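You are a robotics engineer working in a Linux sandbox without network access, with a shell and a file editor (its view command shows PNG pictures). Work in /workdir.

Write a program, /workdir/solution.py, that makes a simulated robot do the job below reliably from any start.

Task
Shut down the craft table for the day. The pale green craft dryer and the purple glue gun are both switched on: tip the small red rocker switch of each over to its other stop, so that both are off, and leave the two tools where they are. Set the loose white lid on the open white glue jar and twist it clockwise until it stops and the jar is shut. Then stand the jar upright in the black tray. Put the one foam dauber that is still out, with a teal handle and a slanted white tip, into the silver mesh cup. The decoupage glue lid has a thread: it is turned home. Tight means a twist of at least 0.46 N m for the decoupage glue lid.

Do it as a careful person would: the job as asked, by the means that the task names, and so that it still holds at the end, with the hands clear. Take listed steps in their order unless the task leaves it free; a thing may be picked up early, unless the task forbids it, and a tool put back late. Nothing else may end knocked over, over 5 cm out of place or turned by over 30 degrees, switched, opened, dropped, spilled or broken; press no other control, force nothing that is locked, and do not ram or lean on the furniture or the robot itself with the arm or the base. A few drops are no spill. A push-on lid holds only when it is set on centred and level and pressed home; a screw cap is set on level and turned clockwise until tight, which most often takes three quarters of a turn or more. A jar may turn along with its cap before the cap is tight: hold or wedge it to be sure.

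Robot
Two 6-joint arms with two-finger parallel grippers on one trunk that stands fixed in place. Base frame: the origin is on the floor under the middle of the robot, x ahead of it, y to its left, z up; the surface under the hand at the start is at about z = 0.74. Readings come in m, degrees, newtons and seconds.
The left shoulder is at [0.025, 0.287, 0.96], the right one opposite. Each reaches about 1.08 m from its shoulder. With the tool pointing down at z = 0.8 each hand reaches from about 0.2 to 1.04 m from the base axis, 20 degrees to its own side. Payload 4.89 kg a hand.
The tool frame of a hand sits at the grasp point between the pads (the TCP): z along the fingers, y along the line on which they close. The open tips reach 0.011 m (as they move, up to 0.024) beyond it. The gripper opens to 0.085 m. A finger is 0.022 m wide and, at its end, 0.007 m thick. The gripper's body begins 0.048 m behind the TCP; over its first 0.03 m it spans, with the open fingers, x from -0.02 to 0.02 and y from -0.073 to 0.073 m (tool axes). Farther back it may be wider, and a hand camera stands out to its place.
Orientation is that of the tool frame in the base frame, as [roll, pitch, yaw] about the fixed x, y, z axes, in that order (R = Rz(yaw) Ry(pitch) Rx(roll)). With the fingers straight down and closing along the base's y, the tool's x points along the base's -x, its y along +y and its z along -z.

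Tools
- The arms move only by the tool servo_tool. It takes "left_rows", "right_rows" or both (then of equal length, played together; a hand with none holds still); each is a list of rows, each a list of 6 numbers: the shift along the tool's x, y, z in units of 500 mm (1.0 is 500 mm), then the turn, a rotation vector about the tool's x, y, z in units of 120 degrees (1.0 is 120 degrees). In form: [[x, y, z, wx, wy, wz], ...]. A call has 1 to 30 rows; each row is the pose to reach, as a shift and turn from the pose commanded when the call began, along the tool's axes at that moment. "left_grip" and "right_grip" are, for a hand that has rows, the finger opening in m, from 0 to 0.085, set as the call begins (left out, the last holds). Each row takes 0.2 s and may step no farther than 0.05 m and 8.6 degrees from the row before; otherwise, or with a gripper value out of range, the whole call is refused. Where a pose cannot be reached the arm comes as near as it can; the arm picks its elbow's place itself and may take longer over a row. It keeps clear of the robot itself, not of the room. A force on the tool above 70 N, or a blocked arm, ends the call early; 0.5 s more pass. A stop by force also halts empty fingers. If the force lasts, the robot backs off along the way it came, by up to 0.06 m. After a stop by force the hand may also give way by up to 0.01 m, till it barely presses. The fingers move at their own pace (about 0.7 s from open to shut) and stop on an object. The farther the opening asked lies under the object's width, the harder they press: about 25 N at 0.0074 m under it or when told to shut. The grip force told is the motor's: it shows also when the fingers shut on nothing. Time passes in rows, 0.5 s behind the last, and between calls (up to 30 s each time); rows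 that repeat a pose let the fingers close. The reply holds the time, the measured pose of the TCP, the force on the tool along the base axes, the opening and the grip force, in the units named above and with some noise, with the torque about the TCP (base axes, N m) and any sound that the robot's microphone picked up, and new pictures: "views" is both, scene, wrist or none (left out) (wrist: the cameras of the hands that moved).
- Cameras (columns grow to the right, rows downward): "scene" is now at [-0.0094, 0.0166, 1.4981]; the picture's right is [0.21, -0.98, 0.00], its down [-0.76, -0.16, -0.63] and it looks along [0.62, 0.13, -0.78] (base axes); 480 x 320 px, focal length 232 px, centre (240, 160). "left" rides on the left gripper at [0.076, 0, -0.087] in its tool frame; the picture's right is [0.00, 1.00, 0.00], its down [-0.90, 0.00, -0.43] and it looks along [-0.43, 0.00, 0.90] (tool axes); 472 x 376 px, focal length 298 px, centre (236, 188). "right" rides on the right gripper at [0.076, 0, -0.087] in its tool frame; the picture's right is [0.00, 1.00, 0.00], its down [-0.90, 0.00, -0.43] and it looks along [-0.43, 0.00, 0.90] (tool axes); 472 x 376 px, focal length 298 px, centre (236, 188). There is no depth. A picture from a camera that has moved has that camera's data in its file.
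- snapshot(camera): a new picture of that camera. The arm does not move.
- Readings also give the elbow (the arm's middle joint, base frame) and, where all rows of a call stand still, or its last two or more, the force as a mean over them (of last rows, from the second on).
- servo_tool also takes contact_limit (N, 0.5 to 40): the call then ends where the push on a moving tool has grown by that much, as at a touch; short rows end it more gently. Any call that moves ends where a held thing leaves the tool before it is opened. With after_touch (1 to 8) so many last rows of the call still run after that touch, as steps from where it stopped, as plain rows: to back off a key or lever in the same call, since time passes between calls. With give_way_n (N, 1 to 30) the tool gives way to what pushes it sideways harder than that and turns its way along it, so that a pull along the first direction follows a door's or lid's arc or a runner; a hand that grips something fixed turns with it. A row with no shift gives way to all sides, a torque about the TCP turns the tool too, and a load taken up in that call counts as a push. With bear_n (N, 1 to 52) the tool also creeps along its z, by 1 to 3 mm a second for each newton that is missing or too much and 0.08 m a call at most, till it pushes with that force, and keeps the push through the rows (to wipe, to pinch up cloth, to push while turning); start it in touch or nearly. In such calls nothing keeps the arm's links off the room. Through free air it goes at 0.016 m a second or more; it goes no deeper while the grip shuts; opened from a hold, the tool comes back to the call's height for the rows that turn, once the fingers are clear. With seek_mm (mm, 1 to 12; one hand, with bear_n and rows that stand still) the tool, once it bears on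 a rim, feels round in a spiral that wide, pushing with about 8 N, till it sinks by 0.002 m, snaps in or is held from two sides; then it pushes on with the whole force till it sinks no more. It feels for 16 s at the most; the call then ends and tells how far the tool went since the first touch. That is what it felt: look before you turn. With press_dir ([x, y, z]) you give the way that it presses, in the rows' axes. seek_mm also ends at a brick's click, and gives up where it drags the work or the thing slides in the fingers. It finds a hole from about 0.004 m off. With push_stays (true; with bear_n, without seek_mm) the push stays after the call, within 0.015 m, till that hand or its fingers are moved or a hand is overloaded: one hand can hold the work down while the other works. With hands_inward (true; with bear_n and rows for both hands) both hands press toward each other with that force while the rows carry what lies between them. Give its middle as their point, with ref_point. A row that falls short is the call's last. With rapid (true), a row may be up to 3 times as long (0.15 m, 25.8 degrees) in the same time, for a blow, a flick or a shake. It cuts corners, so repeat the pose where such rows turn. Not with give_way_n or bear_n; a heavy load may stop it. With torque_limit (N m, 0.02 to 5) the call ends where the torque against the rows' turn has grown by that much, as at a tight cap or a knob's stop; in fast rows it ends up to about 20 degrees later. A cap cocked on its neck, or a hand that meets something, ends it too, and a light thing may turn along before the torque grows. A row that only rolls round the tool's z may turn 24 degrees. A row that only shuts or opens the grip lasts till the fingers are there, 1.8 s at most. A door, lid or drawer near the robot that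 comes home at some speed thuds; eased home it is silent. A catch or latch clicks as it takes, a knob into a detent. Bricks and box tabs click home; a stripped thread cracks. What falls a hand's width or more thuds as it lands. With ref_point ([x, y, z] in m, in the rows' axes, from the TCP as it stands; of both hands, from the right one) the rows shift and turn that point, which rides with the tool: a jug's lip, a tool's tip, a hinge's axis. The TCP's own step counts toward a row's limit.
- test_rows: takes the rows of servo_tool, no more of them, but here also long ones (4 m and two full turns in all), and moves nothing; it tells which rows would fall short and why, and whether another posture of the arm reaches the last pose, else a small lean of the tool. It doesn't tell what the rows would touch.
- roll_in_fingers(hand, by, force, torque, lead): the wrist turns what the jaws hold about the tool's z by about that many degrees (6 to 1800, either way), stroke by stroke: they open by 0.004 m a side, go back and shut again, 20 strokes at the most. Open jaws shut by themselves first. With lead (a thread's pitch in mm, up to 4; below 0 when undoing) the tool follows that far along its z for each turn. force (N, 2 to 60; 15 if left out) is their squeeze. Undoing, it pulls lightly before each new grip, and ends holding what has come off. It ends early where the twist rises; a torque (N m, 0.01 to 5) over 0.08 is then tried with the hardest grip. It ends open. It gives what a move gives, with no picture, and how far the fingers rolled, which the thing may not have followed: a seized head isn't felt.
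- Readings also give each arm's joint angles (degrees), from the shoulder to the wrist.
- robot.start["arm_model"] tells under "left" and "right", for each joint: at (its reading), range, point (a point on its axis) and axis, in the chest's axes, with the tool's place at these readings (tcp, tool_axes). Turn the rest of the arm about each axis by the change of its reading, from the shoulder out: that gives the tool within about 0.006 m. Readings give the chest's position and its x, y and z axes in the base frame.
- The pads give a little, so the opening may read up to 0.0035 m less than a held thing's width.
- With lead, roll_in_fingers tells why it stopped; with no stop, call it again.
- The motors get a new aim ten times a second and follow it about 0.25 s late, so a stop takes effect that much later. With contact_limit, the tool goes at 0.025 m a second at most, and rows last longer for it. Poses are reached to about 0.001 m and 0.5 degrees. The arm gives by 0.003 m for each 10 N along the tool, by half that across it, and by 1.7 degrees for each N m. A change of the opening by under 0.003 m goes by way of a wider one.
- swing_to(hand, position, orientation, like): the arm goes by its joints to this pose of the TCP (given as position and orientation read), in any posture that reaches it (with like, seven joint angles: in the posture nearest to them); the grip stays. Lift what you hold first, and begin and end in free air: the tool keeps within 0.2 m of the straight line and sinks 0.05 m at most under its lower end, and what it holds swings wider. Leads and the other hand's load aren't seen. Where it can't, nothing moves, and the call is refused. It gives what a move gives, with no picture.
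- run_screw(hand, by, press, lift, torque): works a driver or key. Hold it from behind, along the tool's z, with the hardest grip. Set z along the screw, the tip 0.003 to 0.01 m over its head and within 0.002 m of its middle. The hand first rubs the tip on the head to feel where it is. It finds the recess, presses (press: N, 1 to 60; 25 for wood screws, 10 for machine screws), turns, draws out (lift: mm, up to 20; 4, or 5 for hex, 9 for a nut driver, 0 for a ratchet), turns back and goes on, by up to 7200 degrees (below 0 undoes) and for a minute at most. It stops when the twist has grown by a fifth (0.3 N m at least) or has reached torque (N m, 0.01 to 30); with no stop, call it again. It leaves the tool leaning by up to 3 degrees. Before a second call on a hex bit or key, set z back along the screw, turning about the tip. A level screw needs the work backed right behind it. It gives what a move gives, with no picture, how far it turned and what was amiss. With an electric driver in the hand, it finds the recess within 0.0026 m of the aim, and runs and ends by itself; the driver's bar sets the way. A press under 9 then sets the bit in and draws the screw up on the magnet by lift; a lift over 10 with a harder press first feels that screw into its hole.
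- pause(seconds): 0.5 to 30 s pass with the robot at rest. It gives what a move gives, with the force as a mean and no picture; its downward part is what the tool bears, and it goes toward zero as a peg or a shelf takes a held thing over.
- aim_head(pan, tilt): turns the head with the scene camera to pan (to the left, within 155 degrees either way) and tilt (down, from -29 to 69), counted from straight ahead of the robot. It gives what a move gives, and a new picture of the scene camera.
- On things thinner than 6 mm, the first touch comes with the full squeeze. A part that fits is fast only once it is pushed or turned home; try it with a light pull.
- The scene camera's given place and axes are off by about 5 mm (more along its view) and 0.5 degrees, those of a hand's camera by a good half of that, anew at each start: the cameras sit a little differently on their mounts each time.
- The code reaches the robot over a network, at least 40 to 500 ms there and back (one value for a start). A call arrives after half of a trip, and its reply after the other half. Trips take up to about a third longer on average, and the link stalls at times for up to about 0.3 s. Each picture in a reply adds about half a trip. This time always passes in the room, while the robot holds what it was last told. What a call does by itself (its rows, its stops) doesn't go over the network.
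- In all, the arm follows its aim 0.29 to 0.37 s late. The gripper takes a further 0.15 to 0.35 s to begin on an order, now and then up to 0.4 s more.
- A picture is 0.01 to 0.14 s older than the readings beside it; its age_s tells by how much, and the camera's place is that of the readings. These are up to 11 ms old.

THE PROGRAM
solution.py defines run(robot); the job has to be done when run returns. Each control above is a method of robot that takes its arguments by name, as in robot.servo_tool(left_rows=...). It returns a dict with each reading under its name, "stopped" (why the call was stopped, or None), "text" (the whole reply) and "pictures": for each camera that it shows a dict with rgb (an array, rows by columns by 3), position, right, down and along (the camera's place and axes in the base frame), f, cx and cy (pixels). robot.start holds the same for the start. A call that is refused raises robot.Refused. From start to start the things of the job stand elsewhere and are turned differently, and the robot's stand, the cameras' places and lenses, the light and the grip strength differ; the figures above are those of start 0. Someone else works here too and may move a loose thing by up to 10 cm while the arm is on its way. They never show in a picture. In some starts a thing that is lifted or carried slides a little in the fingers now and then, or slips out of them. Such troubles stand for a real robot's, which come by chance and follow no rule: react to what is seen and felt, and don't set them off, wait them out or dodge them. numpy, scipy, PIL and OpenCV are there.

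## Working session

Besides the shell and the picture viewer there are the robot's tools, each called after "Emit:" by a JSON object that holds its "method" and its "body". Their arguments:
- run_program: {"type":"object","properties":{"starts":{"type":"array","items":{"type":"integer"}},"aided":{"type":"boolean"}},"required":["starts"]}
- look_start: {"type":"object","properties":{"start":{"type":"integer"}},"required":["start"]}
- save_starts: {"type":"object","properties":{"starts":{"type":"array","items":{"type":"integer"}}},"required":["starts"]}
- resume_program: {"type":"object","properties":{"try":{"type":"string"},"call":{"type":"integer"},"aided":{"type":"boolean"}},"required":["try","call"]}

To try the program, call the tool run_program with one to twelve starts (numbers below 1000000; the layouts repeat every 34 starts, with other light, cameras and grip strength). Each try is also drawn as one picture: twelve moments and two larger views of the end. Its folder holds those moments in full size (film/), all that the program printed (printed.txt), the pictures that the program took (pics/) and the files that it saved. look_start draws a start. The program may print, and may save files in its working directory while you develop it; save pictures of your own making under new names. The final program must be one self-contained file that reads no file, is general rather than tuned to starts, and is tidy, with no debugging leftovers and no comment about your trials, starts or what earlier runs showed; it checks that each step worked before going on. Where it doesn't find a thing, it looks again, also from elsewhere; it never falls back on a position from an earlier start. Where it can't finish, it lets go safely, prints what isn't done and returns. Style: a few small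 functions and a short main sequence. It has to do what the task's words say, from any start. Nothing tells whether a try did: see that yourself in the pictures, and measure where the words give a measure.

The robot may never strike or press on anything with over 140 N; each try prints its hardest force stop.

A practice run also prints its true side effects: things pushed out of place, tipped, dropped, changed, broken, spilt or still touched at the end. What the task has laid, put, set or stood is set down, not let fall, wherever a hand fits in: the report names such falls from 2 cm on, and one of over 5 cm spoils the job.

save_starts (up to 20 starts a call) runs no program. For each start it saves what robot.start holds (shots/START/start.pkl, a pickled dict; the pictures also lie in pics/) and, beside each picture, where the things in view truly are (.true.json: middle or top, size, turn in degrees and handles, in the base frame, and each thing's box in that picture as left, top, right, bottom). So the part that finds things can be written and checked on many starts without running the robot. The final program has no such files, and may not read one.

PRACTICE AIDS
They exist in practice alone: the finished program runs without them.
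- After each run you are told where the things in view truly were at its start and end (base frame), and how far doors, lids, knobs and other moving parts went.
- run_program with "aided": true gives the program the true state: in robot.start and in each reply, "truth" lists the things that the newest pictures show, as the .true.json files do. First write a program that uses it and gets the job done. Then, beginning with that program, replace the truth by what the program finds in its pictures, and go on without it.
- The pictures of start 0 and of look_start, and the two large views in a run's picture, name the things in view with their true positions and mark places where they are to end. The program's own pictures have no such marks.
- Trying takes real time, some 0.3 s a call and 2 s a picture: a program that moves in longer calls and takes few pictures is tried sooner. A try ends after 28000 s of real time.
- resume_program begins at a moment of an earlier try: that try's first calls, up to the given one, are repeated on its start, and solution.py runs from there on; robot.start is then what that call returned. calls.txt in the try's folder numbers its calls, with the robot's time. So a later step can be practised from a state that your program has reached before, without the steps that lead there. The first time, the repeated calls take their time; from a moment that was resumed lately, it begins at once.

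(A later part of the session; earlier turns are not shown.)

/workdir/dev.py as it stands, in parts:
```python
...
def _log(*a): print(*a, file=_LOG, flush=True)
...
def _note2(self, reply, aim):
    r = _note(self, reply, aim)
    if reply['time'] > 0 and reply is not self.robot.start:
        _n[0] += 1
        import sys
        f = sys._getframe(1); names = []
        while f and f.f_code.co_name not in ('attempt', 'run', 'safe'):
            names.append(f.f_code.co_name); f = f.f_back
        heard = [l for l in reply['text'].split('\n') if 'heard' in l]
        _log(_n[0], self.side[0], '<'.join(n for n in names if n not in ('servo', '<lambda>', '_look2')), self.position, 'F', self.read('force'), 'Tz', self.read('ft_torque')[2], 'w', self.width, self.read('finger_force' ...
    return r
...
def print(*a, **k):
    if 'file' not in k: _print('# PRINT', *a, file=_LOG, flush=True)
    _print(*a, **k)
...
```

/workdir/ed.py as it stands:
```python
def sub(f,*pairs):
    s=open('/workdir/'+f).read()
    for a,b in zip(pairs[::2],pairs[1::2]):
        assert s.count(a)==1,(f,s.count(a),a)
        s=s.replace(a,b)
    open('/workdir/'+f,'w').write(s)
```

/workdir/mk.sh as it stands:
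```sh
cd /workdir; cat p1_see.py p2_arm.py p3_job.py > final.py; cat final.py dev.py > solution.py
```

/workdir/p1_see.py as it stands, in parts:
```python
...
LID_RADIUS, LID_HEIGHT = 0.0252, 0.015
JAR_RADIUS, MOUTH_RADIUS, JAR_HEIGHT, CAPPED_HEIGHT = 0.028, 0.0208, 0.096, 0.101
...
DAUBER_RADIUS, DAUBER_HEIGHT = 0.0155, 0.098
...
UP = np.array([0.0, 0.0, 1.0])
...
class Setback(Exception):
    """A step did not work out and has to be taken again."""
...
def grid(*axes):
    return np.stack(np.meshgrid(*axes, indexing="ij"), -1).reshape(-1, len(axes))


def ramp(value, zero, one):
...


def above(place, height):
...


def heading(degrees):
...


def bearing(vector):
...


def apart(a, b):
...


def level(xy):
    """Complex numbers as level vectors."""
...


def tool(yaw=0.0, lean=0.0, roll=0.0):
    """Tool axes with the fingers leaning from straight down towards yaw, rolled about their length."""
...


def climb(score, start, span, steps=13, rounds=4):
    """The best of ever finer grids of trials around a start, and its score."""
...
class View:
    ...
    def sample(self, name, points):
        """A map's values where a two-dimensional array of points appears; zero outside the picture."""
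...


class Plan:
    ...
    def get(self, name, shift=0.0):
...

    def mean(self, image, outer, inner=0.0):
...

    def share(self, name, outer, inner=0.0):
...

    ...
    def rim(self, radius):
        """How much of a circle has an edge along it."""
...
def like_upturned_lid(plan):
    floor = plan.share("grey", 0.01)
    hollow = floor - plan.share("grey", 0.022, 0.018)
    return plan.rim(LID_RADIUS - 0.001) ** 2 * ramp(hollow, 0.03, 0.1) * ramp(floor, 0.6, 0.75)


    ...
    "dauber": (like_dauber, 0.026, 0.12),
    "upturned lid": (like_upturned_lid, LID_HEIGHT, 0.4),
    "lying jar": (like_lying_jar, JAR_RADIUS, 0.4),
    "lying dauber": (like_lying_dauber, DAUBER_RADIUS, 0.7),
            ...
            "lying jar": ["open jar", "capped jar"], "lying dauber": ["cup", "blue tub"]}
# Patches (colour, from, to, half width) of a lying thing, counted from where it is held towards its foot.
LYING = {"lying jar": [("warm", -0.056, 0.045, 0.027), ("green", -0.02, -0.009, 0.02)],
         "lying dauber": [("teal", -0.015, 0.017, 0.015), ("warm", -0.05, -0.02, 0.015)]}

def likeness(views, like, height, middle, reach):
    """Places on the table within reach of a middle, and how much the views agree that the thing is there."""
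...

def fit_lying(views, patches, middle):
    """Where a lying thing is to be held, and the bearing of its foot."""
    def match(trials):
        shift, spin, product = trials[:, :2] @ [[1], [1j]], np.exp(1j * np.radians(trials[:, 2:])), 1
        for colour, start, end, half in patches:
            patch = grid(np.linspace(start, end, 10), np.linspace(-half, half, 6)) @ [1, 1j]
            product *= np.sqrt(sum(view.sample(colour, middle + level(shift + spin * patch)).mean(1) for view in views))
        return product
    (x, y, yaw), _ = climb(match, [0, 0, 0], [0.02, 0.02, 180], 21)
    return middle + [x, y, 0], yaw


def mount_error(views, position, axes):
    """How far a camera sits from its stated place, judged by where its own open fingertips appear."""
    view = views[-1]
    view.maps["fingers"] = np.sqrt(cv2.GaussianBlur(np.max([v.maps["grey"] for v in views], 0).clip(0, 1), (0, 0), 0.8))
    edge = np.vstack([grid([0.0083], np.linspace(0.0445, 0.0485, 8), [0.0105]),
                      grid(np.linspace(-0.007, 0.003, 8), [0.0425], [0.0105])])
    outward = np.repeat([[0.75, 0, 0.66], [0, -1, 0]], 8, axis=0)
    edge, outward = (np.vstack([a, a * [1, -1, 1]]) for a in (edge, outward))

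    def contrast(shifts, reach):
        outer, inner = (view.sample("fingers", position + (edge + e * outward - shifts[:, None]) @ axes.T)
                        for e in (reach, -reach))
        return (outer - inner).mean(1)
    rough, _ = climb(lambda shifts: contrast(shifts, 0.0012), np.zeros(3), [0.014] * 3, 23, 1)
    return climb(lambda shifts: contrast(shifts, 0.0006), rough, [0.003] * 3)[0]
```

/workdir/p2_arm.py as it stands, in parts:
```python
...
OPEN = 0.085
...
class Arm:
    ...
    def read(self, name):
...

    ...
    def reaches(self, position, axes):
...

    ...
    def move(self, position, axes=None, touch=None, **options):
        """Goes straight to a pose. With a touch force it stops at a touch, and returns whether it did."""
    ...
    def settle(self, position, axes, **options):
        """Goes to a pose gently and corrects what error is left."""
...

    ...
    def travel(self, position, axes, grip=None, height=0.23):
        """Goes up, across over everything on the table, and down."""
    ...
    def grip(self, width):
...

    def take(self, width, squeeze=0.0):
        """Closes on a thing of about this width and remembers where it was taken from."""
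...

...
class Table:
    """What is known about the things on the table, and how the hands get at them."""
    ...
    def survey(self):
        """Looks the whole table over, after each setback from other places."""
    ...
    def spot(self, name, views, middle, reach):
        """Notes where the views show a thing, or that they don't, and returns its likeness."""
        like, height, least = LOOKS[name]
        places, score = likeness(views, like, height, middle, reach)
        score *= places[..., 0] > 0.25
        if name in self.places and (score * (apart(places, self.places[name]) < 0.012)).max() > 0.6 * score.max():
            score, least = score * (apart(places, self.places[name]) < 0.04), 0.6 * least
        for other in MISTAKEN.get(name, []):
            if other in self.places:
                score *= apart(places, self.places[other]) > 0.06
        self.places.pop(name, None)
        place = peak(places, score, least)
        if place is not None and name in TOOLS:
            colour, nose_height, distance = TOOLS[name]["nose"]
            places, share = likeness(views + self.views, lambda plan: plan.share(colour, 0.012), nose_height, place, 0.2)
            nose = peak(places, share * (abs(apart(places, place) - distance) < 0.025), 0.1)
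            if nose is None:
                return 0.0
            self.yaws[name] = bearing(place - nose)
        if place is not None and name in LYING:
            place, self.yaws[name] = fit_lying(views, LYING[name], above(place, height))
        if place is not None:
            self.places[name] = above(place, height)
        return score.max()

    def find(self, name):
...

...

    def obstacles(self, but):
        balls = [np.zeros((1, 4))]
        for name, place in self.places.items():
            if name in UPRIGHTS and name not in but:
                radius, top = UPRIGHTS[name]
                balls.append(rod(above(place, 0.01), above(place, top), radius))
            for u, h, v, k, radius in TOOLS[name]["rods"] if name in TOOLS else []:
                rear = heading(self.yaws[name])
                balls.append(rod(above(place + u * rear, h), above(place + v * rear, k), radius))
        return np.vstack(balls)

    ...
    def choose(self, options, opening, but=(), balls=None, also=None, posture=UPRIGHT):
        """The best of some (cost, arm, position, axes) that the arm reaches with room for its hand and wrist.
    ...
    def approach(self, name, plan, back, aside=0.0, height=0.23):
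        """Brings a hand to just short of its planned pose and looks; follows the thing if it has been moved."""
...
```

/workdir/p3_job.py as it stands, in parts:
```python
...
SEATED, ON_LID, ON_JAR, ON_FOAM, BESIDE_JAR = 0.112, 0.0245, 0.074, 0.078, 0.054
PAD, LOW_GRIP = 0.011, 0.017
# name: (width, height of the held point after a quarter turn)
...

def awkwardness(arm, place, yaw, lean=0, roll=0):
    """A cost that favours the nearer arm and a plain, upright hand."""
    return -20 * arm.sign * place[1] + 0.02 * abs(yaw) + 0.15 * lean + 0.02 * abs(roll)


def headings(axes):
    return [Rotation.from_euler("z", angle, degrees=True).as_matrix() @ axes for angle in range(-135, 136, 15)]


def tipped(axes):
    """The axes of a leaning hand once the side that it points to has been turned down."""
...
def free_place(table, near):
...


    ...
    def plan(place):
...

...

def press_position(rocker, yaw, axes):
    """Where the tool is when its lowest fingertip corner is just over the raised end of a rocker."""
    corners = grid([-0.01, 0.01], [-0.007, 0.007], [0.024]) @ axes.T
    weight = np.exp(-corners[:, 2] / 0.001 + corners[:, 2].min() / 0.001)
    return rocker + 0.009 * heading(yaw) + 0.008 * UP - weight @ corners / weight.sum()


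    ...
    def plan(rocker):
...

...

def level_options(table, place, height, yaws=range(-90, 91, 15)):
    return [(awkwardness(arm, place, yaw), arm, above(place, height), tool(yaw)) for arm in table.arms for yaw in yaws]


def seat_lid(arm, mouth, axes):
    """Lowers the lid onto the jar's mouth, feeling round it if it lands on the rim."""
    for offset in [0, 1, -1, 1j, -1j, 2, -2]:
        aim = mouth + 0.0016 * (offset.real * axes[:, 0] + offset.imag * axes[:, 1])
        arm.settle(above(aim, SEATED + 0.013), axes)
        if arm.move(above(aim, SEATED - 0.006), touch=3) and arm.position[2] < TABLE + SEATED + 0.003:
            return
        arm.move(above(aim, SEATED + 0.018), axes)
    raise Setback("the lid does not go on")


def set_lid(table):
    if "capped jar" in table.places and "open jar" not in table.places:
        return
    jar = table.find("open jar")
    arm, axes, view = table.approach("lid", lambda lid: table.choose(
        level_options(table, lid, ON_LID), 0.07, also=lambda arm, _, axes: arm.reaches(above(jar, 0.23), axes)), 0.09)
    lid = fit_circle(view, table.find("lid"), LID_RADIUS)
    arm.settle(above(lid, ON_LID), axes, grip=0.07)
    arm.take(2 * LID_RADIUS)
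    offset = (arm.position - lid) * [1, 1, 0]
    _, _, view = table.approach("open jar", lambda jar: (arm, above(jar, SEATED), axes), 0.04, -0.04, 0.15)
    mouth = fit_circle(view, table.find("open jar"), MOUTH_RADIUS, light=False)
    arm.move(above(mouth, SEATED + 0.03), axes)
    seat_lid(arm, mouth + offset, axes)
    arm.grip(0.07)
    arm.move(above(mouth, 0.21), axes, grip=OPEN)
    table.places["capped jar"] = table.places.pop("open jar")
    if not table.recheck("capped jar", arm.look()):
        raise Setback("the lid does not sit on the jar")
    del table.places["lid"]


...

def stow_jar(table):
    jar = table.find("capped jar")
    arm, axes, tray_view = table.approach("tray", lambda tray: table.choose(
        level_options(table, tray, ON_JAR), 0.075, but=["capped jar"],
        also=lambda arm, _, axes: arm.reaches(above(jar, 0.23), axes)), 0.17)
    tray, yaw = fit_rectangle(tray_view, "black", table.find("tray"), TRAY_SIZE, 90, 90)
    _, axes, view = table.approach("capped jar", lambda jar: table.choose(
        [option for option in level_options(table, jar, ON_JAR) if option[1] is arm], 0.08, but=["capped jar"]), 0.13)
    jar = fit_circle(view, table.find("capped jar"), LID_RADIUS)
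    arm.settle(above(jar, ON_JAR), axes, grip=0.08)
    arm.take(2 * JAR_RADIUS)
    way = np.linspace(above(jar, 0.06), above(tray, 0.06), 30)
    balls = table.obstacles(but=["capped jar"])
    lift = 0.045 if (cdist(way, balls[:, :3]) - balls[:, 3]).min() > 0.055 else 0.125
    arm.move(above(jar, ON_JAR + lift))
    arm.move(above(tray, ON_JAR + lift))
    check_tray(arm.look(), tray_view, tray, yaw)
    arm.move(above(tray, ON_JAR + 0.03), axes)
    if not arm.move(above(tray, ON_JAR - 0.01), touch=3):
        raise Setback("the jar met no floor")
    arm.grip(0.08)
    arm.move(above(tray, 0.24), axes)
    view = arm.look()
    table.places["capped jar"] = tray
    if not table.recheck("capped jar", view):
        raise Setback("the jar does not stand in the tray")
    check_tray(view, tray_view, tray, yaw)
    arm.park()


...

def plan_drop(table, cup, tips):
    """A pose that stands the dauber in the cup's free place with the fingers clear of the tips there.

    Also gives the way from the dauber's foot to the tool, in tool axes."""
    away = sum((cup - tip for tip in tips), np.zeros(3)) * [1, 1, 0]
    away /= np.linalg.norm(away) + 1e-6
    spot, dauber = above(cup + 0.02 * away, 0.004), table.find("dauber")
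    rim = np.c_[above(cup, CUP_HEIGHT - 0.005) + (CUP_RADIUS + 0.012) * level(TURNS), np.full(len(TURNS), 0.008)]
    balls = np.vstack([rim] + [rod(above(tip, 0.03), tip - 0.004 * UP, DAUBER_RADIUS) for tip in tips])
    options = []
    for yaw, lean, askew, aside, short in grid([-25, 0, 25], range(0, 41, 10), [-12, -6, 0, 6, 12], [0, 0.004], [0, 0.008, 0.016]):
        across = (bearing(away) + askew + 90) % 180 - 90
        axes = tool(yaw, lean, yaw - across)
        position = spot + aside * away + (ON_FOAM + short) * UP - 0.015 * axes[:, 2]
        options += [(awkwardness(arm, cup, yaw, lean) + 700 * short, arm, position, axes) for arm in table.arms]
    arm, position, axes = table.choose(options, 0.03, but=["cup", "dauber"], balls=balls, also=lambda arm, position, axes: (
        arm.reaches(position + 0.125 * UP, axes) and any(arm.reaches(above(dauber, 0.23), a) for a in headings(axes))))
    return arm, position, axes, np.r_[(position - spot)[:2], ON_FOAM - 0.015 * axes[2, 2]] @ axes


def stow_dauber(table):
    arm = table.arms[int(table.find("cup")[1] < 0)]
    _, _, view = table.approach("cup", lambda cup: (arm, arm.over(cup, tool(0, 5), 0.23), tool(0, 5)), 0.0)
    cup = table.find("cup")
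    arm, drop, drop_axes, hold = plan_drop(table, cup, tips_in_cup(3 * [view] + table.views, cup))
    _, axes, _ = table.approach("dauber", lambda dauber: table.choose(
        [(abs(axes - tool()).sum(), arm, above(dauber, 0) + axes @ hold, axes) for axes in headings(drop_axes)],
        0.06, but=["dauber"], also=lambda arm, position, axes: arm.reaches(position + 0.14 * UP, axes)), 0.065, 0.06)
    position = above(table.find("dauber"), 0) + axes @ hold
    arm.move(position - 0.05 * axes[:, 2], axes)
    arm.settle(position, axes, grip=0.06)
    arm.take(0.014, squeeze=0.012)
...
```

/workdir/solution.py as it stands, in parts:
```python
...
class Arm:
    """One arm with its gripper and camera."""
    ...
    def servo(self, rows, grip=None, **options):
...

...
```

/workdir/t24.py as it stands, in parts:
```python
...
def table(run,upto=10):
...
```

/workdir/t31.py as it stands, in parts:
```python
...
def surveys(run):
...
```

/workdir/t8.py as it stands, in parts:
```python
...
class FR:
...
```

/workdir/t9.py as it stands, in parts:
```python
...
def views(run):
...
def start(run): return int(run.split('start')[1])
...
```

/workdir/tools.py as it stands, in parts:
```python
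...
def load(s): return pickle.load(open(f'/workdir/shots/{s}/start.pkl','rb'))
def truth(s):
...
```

```bash
cd /workdir; cat /tmp/bash_jobs.1000/da483589cea0/rc 2>/dev/null; cat a.txt b.txt; pgrep -af t31
```

```text
0
015_start5 | 0 | capjar 0.31 | lidlid 0.86 [609. -69.] 0 | dauber 0.53 [ 501. -367.] 0 | uptlid 0.57 [ 701. -221.] 0 | lyijar 0.35 | lyiber 0.53
015_start5 | 1 | capjar 0.29 | lidlid 0.52 | dauber 0.53 [ 501. -367.] 0 | uptlid 0.87 [508. -68.] 0 | lyijar 0.35 | lyiber 0.53
015_start5 | 2 | capjar 0.31 | lidlid 0.94 [ 590. -131.] 0 | dauber 0.53 [ 501. -367.] 0 | uptlid 0.57 [ 701. -221.] 0 | lyijar 0.36 | lyiber 0.53
015_start5 | 3 | capjar 0.29 | lidlid 0.55 | dauber 0.81 [ 574. -278.] 0 | uptlid 0.57 [ 701. -221.] 0 | lyijar 0.65 [ 490. -132.] -12 | lyiber 0.87 [ 574. -279.] -148
015_start5 | 4 | capjar 0.83 [512. -52.] 0 | lidlid 0.54 | dauber 0.81 [ 574. -278.] 0 | uptlid 0.57 [ 701. -221.] 0 | lyijar 0.35 | lyiber 0.87 [ 573. -279.] -148
015_start5 | 5 | capjar 0.83 [511. -52.] 0 | lidlid 0.54 | dauber 0.83 [ 574. -278.] 0 | uptlid 0.56 [ 701. -221.] 0 | lyijar 0.33 | lyiber 0.88 [ 573. -279.] -148
015_start2 | 0 | capjar 0.19 | lidlid 0.92 [612.  30.] 0 | dauber 0.61 [ 603. -145.] 0 | uptlid 0.52 [ 706. -122.] 0 | lyijar 0.35 | lyiber 0.60
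015_start2 | 1 | capjar 0.19 | lidlid 0.41 | dauber 0.61 [ 602. -145.] 0 | uptlid 0.93 [578. -63.] 0 | lyijar 0.34 | lyiber 0.61
015_start2 | 2 | capjar 0.22 | lidlid 0.43 | dauber 0.61 [ 603. -145.] 0 | uptlid 0.93 [578. -63.] 0 | lyijar 0.35 | lyiber 0.60
014_start10 | 0 | capjar 0.22 | lidlid 0.94 [609.  31.] 0 | dauber 0.44 [648. -52.] 0 | uptlid 0.45 [ 705. -122.] 0 | lyijar 0.35 | lyiber 0.41
014_start10 | 1 | capjar 0.22 | lidlid 0.45 | dauber 0.46 [649. -52.] 0 | uptlid 0.86 [642.  78.] 0 | lyijar 0.39 | lyiber 0.44
014_start10 | 2 | capjar 0.28 | lidlid 0.48 | dauber 0.44 [650. -48.] 0 | uptlid 0.94 [642.  77.] 0 | lyijar 0.32 | lyiber 0.31
014_start10 | 3 | capjar 0.26 | lidlid 0.51 | dauber 0.49 [649. -51.] 0 | uptlid 0.88 [642.  78.] 0 | lyijar 0.38 | lyiber 0.47
014_start1 | 0 | capjar 0.30 | lidlid 0.94 [660. -23.] 0 | dauber 0.50 [ 616. -325.] 0 | uptlid 0.50 [ 754. -171.] 0 | lyijar 0.43 [ 746. -202.] -87 | lyiber 0.50
014_start4 | 0 | capjar 0.21 | lidlid 0.95 [659. -21.] 0 | dauber 0.29 [ 519. -327.] 0 | uptlid 0.55 [ 755. -171.] 0 | lyijar 0.32 | lyiber 0.28
014_start6 | 0 | capjar 0.24 | lidlid 0.94 [608.  31.] 0 | dauber 0.44 [513. -96.] 0 | uptlid 0.42 [ 702. -126.] 0 | lyijar 0.39 | lyiber 0.36
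014_start7 | 0 | capjar 0.19 | lidlid 0.92 [609.  30.] 0 | dauber 0.44 [618. -54.] 0 | uptlid 0.41 [ 705. -124.] 0 | lyijar 0.37 | lyiber 0.39
014_start8 | 0 | capjar 0.27 | lidlid 0.95 [659. -19.] 0 | dauber 0.25 [ 537. -309.] 0 | uptlid 0.56 [ 754. -168.] 0 | lyijar 0.39 | lyiber 0.25
014_start9 | 0 | capjar 0.21 | lidlid 0.90 [609.  31.] 0 | dauber 0.36 [522. -80.] 0 | uptlid 0.46 [ 709. -125.] 0 | lyijar 0.34 | lyiber 0.29
014_start19 | 0 | capjar 0.23 | lidlid 0.92 [610. 131.] 0 | dauber 0.51 [ 604. -130.] 0 | uptlid 0.48 [711. 106.] 0 | lyijar 0.33 | lyiber 0.48
014_start22 | 0 | capjar 0.27 | lidlid 0.94 [608. -18.] 0 | dauber 0.45 [570. -77.] 0 | uptlid 0.48 [ 704. -173.] 0 | lyijar 0.40 [ 697. -200.] -88 | lyiber 0.40
014_start37 | 0 | capjar 0.29 | lidlid 0.94 [611. -70.] 0 | dauber 0.11 | uptlid 0.54 [ 704. -223.] 0 | lyijar 0.39 | lyiber 0.11
```

```bash
cd /workdir && cat > e3.py <<'E'
from ed import sub
import re
sub('p1_see.py','''    floor = plan.share("grey", 0.01)
    hollow = floor - plan.share("grey", 0.022, 0.018)
    return plan.rim(LID_RADIUS - 0.001) ** 2 * ramp(hollow, 0.03, 0.1) * ramp(floor, 0.6, 0.75)
''','''    floor, wall = plan.share("grey", 0.01), plan.share("grey", 0.022, 0.018)
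    return plan.rim(LID_RADIUS - 0.001) ** 2 * ramp(floor - wall, 0.03, 0.1) * ramp(wall, 0.4, 0.55)
''','''(like_upturned_lid, LID_HEIGHT, 0.4)''','(like_upturned_lid, LID_HEIGHT, 0.55)',
'(like_lying_jar, JAR_RADIUS, 0.4)','(like_lying_jar, JAR_RADIUS, 0.5)',
'''# Patches (colour, from, to, half width) of a lying thing, counted from where it is held towards its foot.
LYING = {"lying jar": [("warm", -0.056, 0.045, 0.027), ("green", -0.02, -0.009, 0.02)],
         "lying dauber": [("teal", -0.015, 0.017, 0.015), ("warm", -0.05, -0.02, 0.015)]}''',
'''# The bands (colour, from, to) of a lying thing, counted from where it is held towards its foot.
LYING = {"lying jar": [("warm", -0.056, 0.045), ("green", -0.02, -0.009)],
         "lying dauber": [("teal", -0.016, 0.016), ("warm", -0.05, -0.02)]}''',
'''def fit_lying(views, patches, middle):''','def fit_lying(views, bands, middle, radius):',
'''        for colour, start, end, half in patches:
            patch = grid(np.linspace(start, end, 10), np.linspace(-half, half, 6)) @ [1, 1j]
            product *= np.sqrt(sum(view.sample(colour, middle + level(shift + spin * patch)).mean(1) for view in views))
''','''        for colour, start, end in bands:
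            along, around = grid(np.linspace(start, end, 10), np.linspace(-1.3, 1.3, 6)).T
            points = middle + level(shift + spin * (along + 1j * radius * np.sin(around)))
            points += np.outer(radius * np.cos(around), UP)
            product *= sum(view.sample(colour, points).mean(1) for view in views)
''')
sub('p2_arm.py','fit_lying(views, LYING[name], above(place, height))','fit_lying(views, LYING[name], above(place, height), height)')
s=open('p3_job.py').read()
a=s.index('def headings(axes)'); b=s.index('def press_position(')
s=s[:a]+s[b:]
a=s.index('PAD, LOW_GRIP'); b=s.index('\n\ndef awkwardness')
s=s[:a]+'''PAD = 0.011
# name: (its name when fallen, its width, height of the held point before and after a quarter turn)
FALLEN = {"lid": ("upturned lid", 2 * LID_RADIUS, 0.017, LID_RADIUS),
          "capped jar": ("lying jar", 2 * JAR_RADIUS, JAR_RADIUS, 0.045),
          "dauber": ("lying dauber", 2 * DAUBER_RADIUS, 0.017, 0.02)}
'''+s[b:]
s=s.replace('def plan_drop','''def headings(axes):
    return [Rotation.from_euler("z", angle, degrees=True).as_matrix() @ axes for angle in range(-135, 136, 15)]


def plan_drop''')
s=s.replace('def seat_lid(','''def free_place(table, balls):
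    """The place in the middle of the table that has the most bare room around it."""
    places, bare = likeness(table.views, lambda plan: plan.share("bare", 0.1), 0, np.array([0.52, 0, 0]), 0.2)
    places = places.reshape(-1, 3)
    room = (cdist(places, balls[:, :3]) - balls[:, 3]).min(1)
    return places[np.argmax(bare.ravel() * ramp(room, 0, 0.14))]


def carry(arm, start, axes, end, end_axes, width):
    """Takes a thing by a point on its axis and sets that point down elsewhere, turning it with the hand."""
    arm.settle(start - PAD * axes[:, 2], axes, grip=width + 0.02)
    arm.take(width)
    end = end - PAD * end_axes[:, 2]
    arm.travel(end + 0.025 * UP, end_axes, height=0.09 if apart(start, end) < 0.04 else 0.2)
    if not arm.move(end - 0.012 * UP, touch=3):
        raise Setback("it met no table")
    arm.grip(width + 0.014)


def stand_up(table, name):
    """Takes a fallen thing to a free place and tips it upright there; an upturned lid needs two quarter turns."""
    fallen, width, low, high = FALLEN[name]
    table.places.pop(name, None)
    spot = free_place(table, table.obstacles())
    arm, axes, _ = table.approach(fallen, lambda place: table.choose(
        level_options(table, place, low + PAD, [table.yaws[fallen]] if fallen in LYING else YAWS), width + 0.02,
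        also=lambda arm, position, axes: arm.reaches(above(position, 0.23), axes)), 0.11, -0.02)
    _, _, tipped = table.choose(
        [(0.01 * abs(yaw), arm, above(spot, 0.024), tool(yaw + 180, 55, 180)) for yaw in range(-75, 76, 15)], OPEN)
    yaw = bearing(-tipped[:, 2])
    axes = tool(table.yaws[fallen]) if fallen in LYING else axes
    carry(arm, above(table.find(fallen), low), axes, above(spot, low), tool(yaw), width)
    carry(arm, above(spot, low), tool(yaw, 35), above(spot, high), tipped, width)
    if name == "lid":
        carry(arm, above(spot, high) - 0.018 * heading(yaw), tool(yaw, 35), above(spot, low), tipped, width)
    arm.grip(OPEN)
    arm.move(above(arm.position, 0.15))
    table.survey()


def seat_lid(''')
s=s.replace('def level_options(table, place, height, yaws=range(-90, 91, 15)):','def level_options(table, place, height, yaws=YAWS):')
s=s.replace('PAD = 0.011\n','PAD = 0.011\nYAWS = range(-90, 91, 15)\n')
s=s.replace('''    jar = table.find("open jar")
    arm, axes, view = table.approach("lid"''','''    if "upturned lid" in table.places:
        stand_up(table, "lid")
    jar = table.find("open jar")
    arm, axes, view = table.approach("lid"''')
s=s.replace('''def stow_jar(table):
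''','''def stow_jar(table):
    if table.setbacks and "capped jar" not in table.places and "open jar" not in table.places:
        stand_up(table, "capped jar")
''')
s=s.replace('''def stow_dauber(table):
''','''def stow_dauber(table):
    if table.setbacks and "lying dauber" in table.places:
        stand_up(table, "dauber")
''')
open('p3_job.py','w').write(s)
sub('p2_arm.py','def obstacles(self, but):','def obstacles(self, but=()):')
E
python3 e3.py; sh mk.sh; cat > t32.py <<'E'
from t31 import *
import time
def t(run,i,names):
    S=surveys(run)[i]; T=Table(FR(0)); T.views=S
    for n in ['open jar','capped jar','cup','blue tub','dauber']: T.spot(n,S,np.array([.7,0,0]),.55)
    for n in names:
        t0=time.time(); s=T.spot(n,S,np.array([.7,0,0]),.55); print(run,i,n,round(s,2),T.places.get(n,np.zeros(3))*1000,T.yaws.get(n),round(time.time()-t0),'s')
    print('free',free_place(T,T.obstacles())); return T
if sys.argv[1]=='a':
    T=t('015_start5',3,['upturned lid','lying jar','lying dauber'])
    V={n:v for k,c,n,v in views('015_start5')}
    for n in ['303_right','305_right','301_right']:
        for m in LYING: 
            p=T.places[m]; s=T.spot(m,[V[n]],p,.14); print(n,m,round(s,2),T.places.get(m,np.zeros(3))*1000,T.yaws.get(m)); T.places[m]=p
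else:
    t('015_start5',1,['upturned lid']); t('014_start10',1,['upturned lid']); t('014_start8',0,['upturned lid'])
E
(timeout 500 python3 t32.py a > a.txt 2>&1 & timeout 500 python3 t32.py b > b.txt 2>&1; wait); cat a.txt b.txt; python3 -c "
import pickle; R=pickle.load(open('runs/015_start5/truth.pkl','rb')); d=[t for k,t in R if k<=275][-1]
for n in ('decoupage glue jar','decoupage glue lid','chisel foam dauber','chisel foam dauber head'): print(n,d[n]['centre'])"
```

```text
015_start5 3 upturned lid 0.34 [0. 0. 0.] None 7 s
015_start5 3 lying jar 0.65 [ 481.6 -132.8  768. ] -10.5885 7 s
015_start5 3 lying dauber 0.87 [ 566.4 -275.3  755.5] -153.9 6 s
free [ 0.6 -0.1  0.7]
303_right lying jar 0.59 [ 456.2 -120.8  768. ] 170.44424999999998
303_right lying dauber 0.8 [ 563.2 -274.7  755.5] -157.005
305_right lying jar 0.5 [ 479.4 -139.4  768. ] 5.217750000000006
305_right lying dauber 0.77 [ 564.1 -276.1  755.5] -159.46200000000002
301_right lying jar 0.58 [ 475.8 -113.3  768. ] 26.687250000000002
301_right lying dauber 0.57 [ 565.7 -275.5  755.5] -149.58225000000002
015_start5 1 upturned lid 0.88 [507.9 -68.  755. ] None 6 s
free [ 0.5 -0.1  0.7]
014_start10 1 upturned lid 0.92 [642.2  77.7 755. ] None 4 s
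free [0.5 0.1 0.7]
014_start8 0 upturned lid 0.43 [0. 0. 0.] None 4 s
free [0.4 0.  0.7]
decoupage glue jar [0.479, -0.131, 0.768]
decoupage glue lid [0.435, -0.125, 0.768]
chisel foam dauber [0.565, -0.282, 0.756]
chisel foam dauber head [0.602, -0.26, 0.755]
```

```bash
cd /workdir && cat > e4.py <<'E'
from ed import sub
s=open('p1_see.py').read()
a=s.index('def fit_lying'); b=s.index('def mount_error')
s=s[:a]+'''def fit_lying(views, bands, middle, radius):
    """Where a lying thing is to be held and the bearing of its foot, from the side that it shows to each view."""
    def share(view, trials, colour, start, end):
        along, side = grid(np.linspace(start, end, 8), np.linspace(-0.9, 0.9, 5)).T[..., None]
        axis = level(np.exp(1j * np.radians(trials[:, 2:])))
        across = np.cross(axis, view.eye - middle)
        across *= radius / np.linalg.norm(across, axis=2, keepdims=True)
        surface = along * axis + side * across + np.sqrt(1 - side ** 2) * np.cross(across, axis)
        return view.sample(colour, middle + level(trials[:, :2] @ [[1], [1j]]) + surface).mean(1)

    def match(trials):
        return np.prod([sum(share(view, trials, *band) for view in views) for band in bands], axis=0)
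    (x, y, yaw), _ = climb(match, [0, 0, 0], [0.03, 0.03, 180], 21, 3)
    return middle + [x, y, 0], yaw


'''+s[b:]
s=s.replace('[("warm", -0.056, 0.045), ("green", -0.02, -0.009)]','[("warm", -0.05, -0.022), ("green", -0.019, -0.01), ("warm", -0.007, 0.043)]')
open('p1_see.py','w').write(s)
sub('p2_arm.py','fit_lying(views, LYING[name]','fit_lying(views + self.views, LYING[name]')
E
python3 e4.py; sh mk.sh; timeout 560 python3 t32.py a
```

```text
015_start5 3 upturned lid 0.34 [0. 0. 0.] None 5 s
015_start5 3 lying jar 0.65 [ 483.5 -132.   768. ] -13.004999999999995 14 s
015_start5 3 lying dauber 0.87 [ 570.4 -280.7  755.5] -147.51 10 s
free [ 0.6 -0.1  0.7]
303_right lying jar 0.59 [ 483.2 -130.4  768. ] -11.789999999999996
303_right lying dauber 0.8 [ 566.6 -274.8  755.5] -157.815
305_right lying jar 0.5 [ 483.3 -130.4  768. ] -11.789999999999996
305_right lying dauber 0.78 [ 566.4 -276.8  755.5] -154.98
301_right lying jar 0.57 [ 483.3 -130.4  768. ] -11.384999999999994
301_right lying dauber 0.58 [ 570.4 -280.6  755.5] -147.51
```

```bash
cd /workdir && cat > d2.py <<'E'


# ---- practice only: lets each carried thing fall once
_move = Arm.move; _done = set(); _rng = []
def _move2(self, position, axes=None, touch=None, **o):
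    import sys
    r = _move(self, position, axes, touch, **o)
    f = sys._getframe(1); names = []
    while f: names.append(f.f_code.co_name); f = f.f_back
    step = next((n for n in names if n in ('stand_up', 'park', 'set_lid', 'stow_jar', 'stow_dauber')), None)
    if self.load and step in ('set_lid', 'stow_jar', 'stow_dauber') and step not in _done:
        _done.add(step)
        if not _rng: _rng.append(np.random.default_rng(int(self.robot.start['left_position'][0] * 1e4)))
        g = _rng[0]; a = self.axes; w = self.width
        tilt = {'set_lid': g.uniform(25, 50), 'stow_jar': 35, 'stow_dauber': g.uniform(0, 15)}[step] * g.choice([-1, 1])
        _move(self, self.position, Rotation.from_rotvec(np.radians(tilt) * a[:, 1]).as_matrix() @ a)
        _log('# SABOTAGE', step, tilt)
        self.servo(np.zeros((4, 6)), grip=OPEN); self.servo(np.array([[0, 0, -.04 * k, 0, 0, 0] for k in (1, 2, 3)])); self.servo(np.zeros((4, 6)), grip=0.0)
        return _move(self, self.position, a)
    return r
Arm.move = _move2
E
sed -i "s/'_look2')/'_look2', '_move2')/" dev.py; sh mk.sh; cat d2.py >> solution.py; python3 -c "import solution"; rm -f log.txt
```

```text
(no output)
```

Emit:
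{"method": "run_program", "body": {"starts": [1,3,7,22]}}

```text
start 1: the program ran to its end; ended at 1167 s after 464 calls; force stops 0; side effects: dauber chisel on the floor; dauber chisel foam on the floor; picture: runs/016_start1/film.png
truly, at the start (base frame, m): craft dryer switch middle [0.946, -0.226, 0.801], turned to 10.0 degrees (shut -10.0, open 10.0); glue gun switch middle [1.019, -0.005, 0.753], turned to 10.0 degrees (shut -10.0, open 10.0); decoupage glue jar middle [0.548, -0.188, 0.788], turned -48.0 degrees; black drip tray top [0.355, -0.088, 0.743], turned -95.0 degrees; chisel foam dauber middle [0.617, -0.324, 0.76], turned 103.0 degrees; mesh pen cup middle [0.868, 0.239, 0.792], turned -90.0 degrees; chisel foam dauber head middle [0.618, -0.328, 0.803]; masking tape roll middle [0.47, 0.15, 0.746], turned -90.0 degrees; house-shaped wooden box middle [0.693, 0.211, 0.758], turned -130.0 degrees; red house plaque middle [0.689, 0.207, 0.749], turned -130.0 degrees; black candle holder middle [0.788, 0.22, 0.799], turned -90.0 degrees; decoupage glue lid middle [0.66, -0.02, 0.747], turned -90.0 degrees; white o letter middle [0.764, -0.301, 0.743], turned -94.0 degrees; round foam dauber head middle [0.852, 0.228, 0.804]; white h letter middle [0.76, -0.241, 0.743], turned -87.0 degrees; red h letter middle [0.76, 0.015, 0.743], turned -86.0 degrees
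truly, at the end (base frame, m): glue gun switch middle [1.019, -0.005, 0.753], turned to -10.0 degrees (shut -10.0, open 10.0); decoupage glue jar middle [0.354, -0.089, 0.792], turned -52.0 degrees; black drip tray top [0.355, -0.088, 0.743], turned -95.0 degrees; mesh pen cup middle [0.868, 0.239, 0.792], turned -90.0 degrees; decoupage glue lid middle [0.354, -0.089, 0.836], turned -69.0 degrees
truly, parts that move: craft dryer switch turns from -10 (shut) to 10 (open) degrees: 10 at the start, -10 to 10 on the way, -10 at the end; glue gun switch turns from -10 (shut) to 10 (open) degrees: 10 at the start, -10 to 10 on the way, -10 at the end; glue stick in the gun slides from 0 (shut) to 48 (open) mm: 0 at the start, 0 to 0 on the way, 0 at the end; glue gun trigger turns from 0 (shut) to 16 (open) degrees: -0 at the start, -0 to -0 on the way, -0 at the end
Setback: it slipped out of the fingers
Setback: it slipped out of the fingers
Setback: no hand can get there
Setback: no hand can get there
Setback: no hand can get there
Setback: it slipped out of the fingers
Setback: the dauber is not to be seen
Not done: put the dauber into the cup

start 3: the program ran to its end; ended at 1119 s after 451 calls; force stops 0; side effects: none; picture: runs/016_start3/film.png
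truly, at the start (base frame, m): craft dryer switch middle [0.896, -0.276, 0.801], turned to 10.0 degrees (shut -10.0, open 10.0); glue gun switch middle [0.969, -0.055, 0.753], turned to 10.0 degrees (shut -10.0, open 10.0); decoupage glue jar middle [0.607, -0.24, 0.788], turned -98.0 degrees; black drip tray top [0.345, -0.133, 0.743], turned 25.0 degrees; chisel foam dauber middle [0.496, -0.001, 0.76], turned -16.0 degrees; mesh pen cup middle [0.818, 0.189, 0.792], turned -90.0 degrees; chisel foam dauber head middle [0.493, 0.0, 0.803]; house-shaped wooden box middle [0.643, 0.161, 0.758], turned -130.0 degrees; red house plaque middle [0.639, 0.157, 0.749], turned -130.0 degrees; black candle holder middle [0.737, 0.17, 0.799], turned -90.0 degrees; masking tape roll middle [0.42, 0.1, 0.746], turned -90.0 degrees; round foam dauber head middle [0.802, 0.178, 0.804]; decoupage glue lid middle [0.61, -0.07, 0.747], turned -90.0 degrees; short foam dauber head middle [0.817, 0.208, 0.793]; red h letter middle [0.71, -0.035, 0.743], turned -86.0 degrees; round foam dauber middle [0.802, 0.178, 0.759], turned -90.0 degrees
truly, at the end (base frame, m): decoupage glue jar middle [0.342, -0.138, 0.792], turned -103.0 degrees; black drip tray top [0.345, -0.133, 0.743], turned 25.0 degrees; chisel foam dauber middle [0.831, 0.169, 0.764], turned 31.0 degrees; mesh pen cup middle [0.819, 0.185, 0.792], turned -93.0 degrees; decoupage glue lid middle [0.342, -0.138, 0.836], turned 167.0 degrees
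truly, parts that move: craft dryer switch turns from -10 (shut) to 10 (open) degrees: 10 at the start, -10 to 10 on the way, -10 at the end; glue gun switch turns from -10 (shut) to 10 (open) degrees: 10 at the start, -10 to 10 on the way, -10 at the end; glue stick in the gun slides from 0 (shut) to 48 (open) mm: 0 at the start, 0 to 0 on the way, 0 at the end; glue gun trigger turns from 0 (shut) to 16 (open) degrees: -0 at the start, -0 to -0 on the way, -0 at the end
Setback: it slipped out of the fingers
Setback: it slipped out of the fingers
Setback: it slipped out of the fingers
All done.

start 7: the program ran to its end; ended at 1047 s after 431 calls; force stops 0; side effects: none; picture: runs/016_start7/film.png
truly, at the start (base frame, m): craft dryer switch middle [0.896, -0.176, 0.801], turned to 10.0 degrees (shut -10.0, open 10.0); glue gun switch middle [0.969, 0.045, 0.753], turned to 10.0 degrees (shut -10.0, open 10.0); decoupage glue jar middle [0.495, 0.087, 0.788], turned -29.0 degrees; black drip tray top [0.297, 0.132, 0.743], turned -8.0 degrees; chisel foam dauber middle [0.621, -0.053, 0.76], turned -172.0 degrees; mesh pen cup middle [0.818, 0.289, 0.792], turned -90.0 degrees; house-shaped wooden box middle [0.643, 0.261, 0.758], turned -130.0 degrees; masking tape roll middle [0.42, 0.2, 0.746], turned -90.0 degrees; red house plaque middle [0.639, 0.257, 0.749], turned -130.0 degrees; black candle holder middle [0.738, 0.27, 0.799], turned -90.0 degrees
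truly, at the end (base frame, m): craft dryer switch middle [0.896, -0.176, 0.801], turned to -10.0 degrees (shut -10.0, open 10.0); glue gun switch middle [0.969, 0.045, 0.753], turned to -10.0 degrees (shut -10.0, open 10.0); decoupage glue jar middle [0.291, 0.124, 0.792], turned -22.0 degrees; mesh pen cup middle [0.82, 0.285, 0.792], turned -94.0 degrees; decoupage glue lid middle [0.291, 0.124, 0.836], turned -123.0 degrees; masking tape roll middle [0.42, 0.2, 0.746], turned -90.0 degrees
truly, parts that move: craft dryer switch turns from -10 (shut) to 10 (open) degrees: 10 at the start, -10 to 10 on the way, -10 at the end; glue gun switch turns from -10 (shut) to 10 (open) degrees: 10 at the start, -10 to 10 on the way, -10 at the end; glue stick in the gun slides from 0 (shut) to 48 (open) mm: 0 at the start, 0 to 0 on the way, 0 at the end; glue gun trigger turns from 0 (shut) to 16 (open) degrees: -0 at the start, -0 to -0 on the way, -0 at the end
Setback: it slipped out of the fingers
Setback: it slipped out of the fingers
Setback: it slipped out of the fingers
All done.

start 22: the program ran to its end; ended at 1070 s after 437 calls; force stops 0; side effects: none; picture: runs/016_start22/film.png
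truly, at the start (base frame, m): craft dryer switch middle [0.896, -0.226, 0.801], turned to 10.0 degrees (shut -10.0, open 10.0); glue gun switch middle [0.969, -0.005, 0.753], turned to 10.0 degrees (shut -10.0, open 10.0); decoupage glue jar middle [0.497, -0.13, 0.788], turned 66.0 degrees; black drip tray top [0.294, 0.176, 0.743], turned 176.0 degrees; chisel foam dauber middle [0.571, -0.078, 0.76], turned -2.0 degrees; mesh pen cup middle [1.032, 0.225, 0.792], turned 89.0 degrees; chisel foam dauber head middle [0.567, -0.078, 0.803]; black candle holder middle [0.738, 0.22, 0.799], turned -90.0 degrees; house-shaped wooden box middle [0.643, 0.211, 0.758], turned -130.0 degrees; red house plaque middle [0.639, 0.207, 0.749], turned -130.0 degrees; masking tape roll middle [0.42, 0.15, 0.746], turned -90.0 degrees; decoupage glue lid middle [0.61, -0.02, 0.747], turned -90.0 degrees; green o letter middle [0.71, -0.173, 0.743], turned -84.0 degrees; white h letter middle [0.71, -0.241, 0.743], turned -87.0 degrees; green h letter middle [0.714, -0.113, 0.743], turned -92.0 degrees; white o letter middle [0.714, -0.301, 0.743], turned -94.0 degrees
truly, at the end (base frame, m): craft dryer switch middle [0.896, -0.226, 0.801], turned to -10.0 degrees (shut -10.0, open 10.0); decoupage glue jar middle [0.292, 0.173, 0.792], turned 63.0 degrees; chisel foam dauber middle [1.014, 0.235, 0.764], turned 5.0 degrees; mesh pen cup middle [1.032, 0.227, 0.792], turned 88.0 degrees; decoupage glue lid middle [0.292, 0.173, 0.836], turned -107.0 degrees; black drip tray middle [0.294, 0.177, 0.748], turned 176.0 degrees; masking tape roll middle [0.42, 0.15, 0.746], turned -90.0 degrees
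truly, parts that move: craft dryer switch turns from -10 (shut) to 10 (open) degrees: 10 at the start, -10 to 10 on the way, -10 at the end; glue gun switch turns from -10 (shut) to 10 (open) degrees: 10 at the start, -10 to 10 on the way, -10 at the end; glue stick in the gun slides from 0 (shut) to 48 (open) mm: 0 at the start, 0 to 0 on the way, 0 at the end; glue gun trigger turns from 0 (shut) to 16 (open) degrees: -0 at the start, -0 to -0 on the way, -0 at the end
Setback: it slipped out of the fingers
Setback: it slipped out of the fingers
Setback: it slipped out of the fingers
All done.
```

```bash
cd /workdir; for s in 1 3 7 22; do echo "== $s"; awk '$1!="#"{n=$1} /SABOT|PRINT|choose/||/spot (upturned|lying)[a-z ]* \[/{print n, $0}' runs/016_start$s/log.txt | sed 's/  */ /g; s/\b0\././g; s/yaw.lean.roll//; s/cpu.*//' | tail -n +4 | cut -c1-100; done
```

```text
== 1
68 # SABOTAGE set_lid -43.516798609960055
72 # PRINT Setback: it slipped out of the fingers
104 # spot upturned lid [ .7742 -.0362 .755 ] score .92
104 # choose right [ .7742 -.0362 .768 ]  0 0 0 
107 # spot upturned lid [ .7751 -.0361 .755 ] score .81
107 # choose right [ .548 -.02 .764]  180 55 180 
166 # choose right [ .5467 -.0222 .7645]  0 0 0 
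182 # choose left [ .5491 -.1888 .794 ]  -50 78 180 
240 # choose right [ .3569 -.0936 .814 ]  0 0 0 
242 # choose right [ .5472 -.1893 .814 ]  0 0 0 
249 # SABOTAGE stow_jar -35
253 # PRINT Setback: it slipped out of the fingers
287 # choose right [ .3571 -.0932 .814 ]  0 0 0 
289 # choose right [ .5859 -.1861 .814 ]  0 0 0 
307 # choose left [.8871 .2263 .8368]  0 10 23 
307 # PRINT Setback: no hand can get there
342 # choose left [.8855 .2243 .8368]  0 10 30 
342 # PRINT Setback: no hand can get there
377 # choose left [.8845 .2237 .8368]  -25 10 3 
377 # PRINT Setback: no hand can get there
411 # choose left [.886 .2233 .8368]  25 10 55 
411 # choose left [ .6117 -.3268 .8328]  -65 10 55 
421 # SABOTAGE stow_dauber 13.5842560841175
425 # PRINT Setback: it slipped out of the fingers
462 # PRINT Setback: the dauber is not to be seen
464 # PRINT Not done: put the dauber into the cup
== 3
70 # SABOTAGE set_lid 32.032389543967724
74 # PRINT Setback: it slipped out of the fingers
108 # spot upturned lid [ .5019 -.0698 .755 ] score .84
108 # choose right [ .5019 -.0698 .768 ]  -45 0 0 
111 # spot upturned lid [ .504 -.07 .755] score .84
111 # choose right [.324 .038 .764]  135 55 180 
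174 # choose left [.3255 .0377 .7645]  0 0 0 
192 # choose left [ .6048 -.2394 .794 ]  -50 78 180 
253 # choose right [ .3472 -.1363 .814 ]  0 0 0 
255 # choose right [ .6023 -.24 .814 ]  0 0 0 
263 # SABOTAGE stow_jar 35
267 # PRINT Setback: it slipped out of the fingers
301 # choose right [ .3454 -.1358 .814 ]  0 0 0 
303 # choose right [ .5576 -.2432 .814 ]  0 0 0 
322 # choose left [.8397 .1778 .837 ]  -27 0 0 
322 # choose left [ .499 -.0018 .833 ]  3 0 0 
331 # SABOTAGE stow_dauber -8.982882369778405
335 # PRINT Setback: it slipped out of the fingers
370 # spot lying dauber [.5713 .0286 .7555] -163 score .92
370 # choose left [.5713 .0286 .768 ]  -163 0 0 
374 # spot lying dauber [.5712 .0284 .7555] -162 score .82
374 # choose left [ .488 -.05 .764]  165 55 180 
431 # choose left [.837 .1753 .837 ]  -30 0 0 
431 # choose left [ .4888 -.0507 .833 ]  15 0 0 
451 # PRINT All done.
== 7
69 # SABOTAGE set_lid -38.02449654515799
73 # PRINT Setback: it slipped out of the fingers
106 # spot upturned lid [.7502 .142 .755 ] score .83
106 # choose left [.7502 .142 .768 ]  0 0 0 
109 # spot upturned lid [.751 .1419 .755 ] score .84
109 # choose left [ .468 -.164 .764]  180 55 180 
166 # choose right [ .4662 -.1649 .7645]  0 0 0 
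181 # choose left [.4959 .0877 .794 ]  -50 78 180 
236 # choose left [.2903 .1348 .814 ]  75 0 0 
238 # choose left [.4955 .0896 .814 ]  0 0 0 
247 # SABOTAGE stow_jar -35
251 # PRINT Setback: it slipped out of the fingers
285 # choose left [.2905 .1336 .814 ]  -90 0 0 
287 # choose left [.5413 .0876 .814 ]  0 0 0 
304 # choose left [.8402 .2774 .837 ]  -29 0 0 
304 # choose left [ .6213 -.0544 .833 ]  1 0 0 
314 # SABOTAGE stow_dauber 1.551235342959456
318 # PRINT Setback: it slipped out of the fingers
351 # spot lying dauber [.6578 .0592 .7555] -151 score .88
351 # choose left [.6578 .0592 .768 ]  -151 0 0 
355 # spot lying dauber [.6578 .0596 .7555] -151 score .79
355 # choose left [ .474 -.052 .764]  165 55 180 
410 # choose left [.8388 .2758 .837 ]  -26 0 0 
410 # choose left [ .475 -.0527 .833 ]  -11 0 0 
431 # PRINT All done.
== 22
69 # SABOTAGE set_lid -28.152205193437258
73 # PRINT Setback: it slipped out of the fingers
107 # spot upturned lid [.7686 .006 .755 ] score .83
107 # choose right [.7686 .006 .768 ]  0 0 0 
110 # spot upturned lid [.7726 .0045 .755 ] score .84
110 # choose right [.32 . .764]  180 55 180 
170 # choose left [.3198 .0013 .7645]  -30 0 0 
185 # choose right [ .4989 -.1314 .794 ]  40 78 180 
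245 # choose left [.2882 .1744 .814 ]  -90 0 0 
247 # choose left [ .4986 -.1317 .814 ]  0 0 0 
254 # SABOTAGE stow_jar -35
258 # PRINT Setback: it slipped out of the fingers
291 # choose left [.2871 .1739 .814 ]  -90 0 0 
293 # choose left [ .5434 -.1299 .814 ]  30 0 0 
312 # choose left [1.0093 .2322 .8441]  0 20 11 
312 # choose left [ .5634 -.076 .8321]  15 20 11 
321 # SABOTAGE stow_dauber -9.629013943521368
325 # PRINT Setback: it slipped out of the fingers
358 # spot lying dauber [ .4687 -.0692 .7555] -23 score .95
358 # choose right [ .4687 -.0692 .768 ]  -23 0 0 
361 # spot lying dauber [ .4689 -.0693 .7555] -22 score .84
361 # choose right [ .548 -.182 .764]  165 55 180 
416 # choose left [1.0086 .2401 .8521]  0 20 33 
416 # choose left [ .5371 -.1839 .8321]  45 20 33 
437 # PRINT All done.
```

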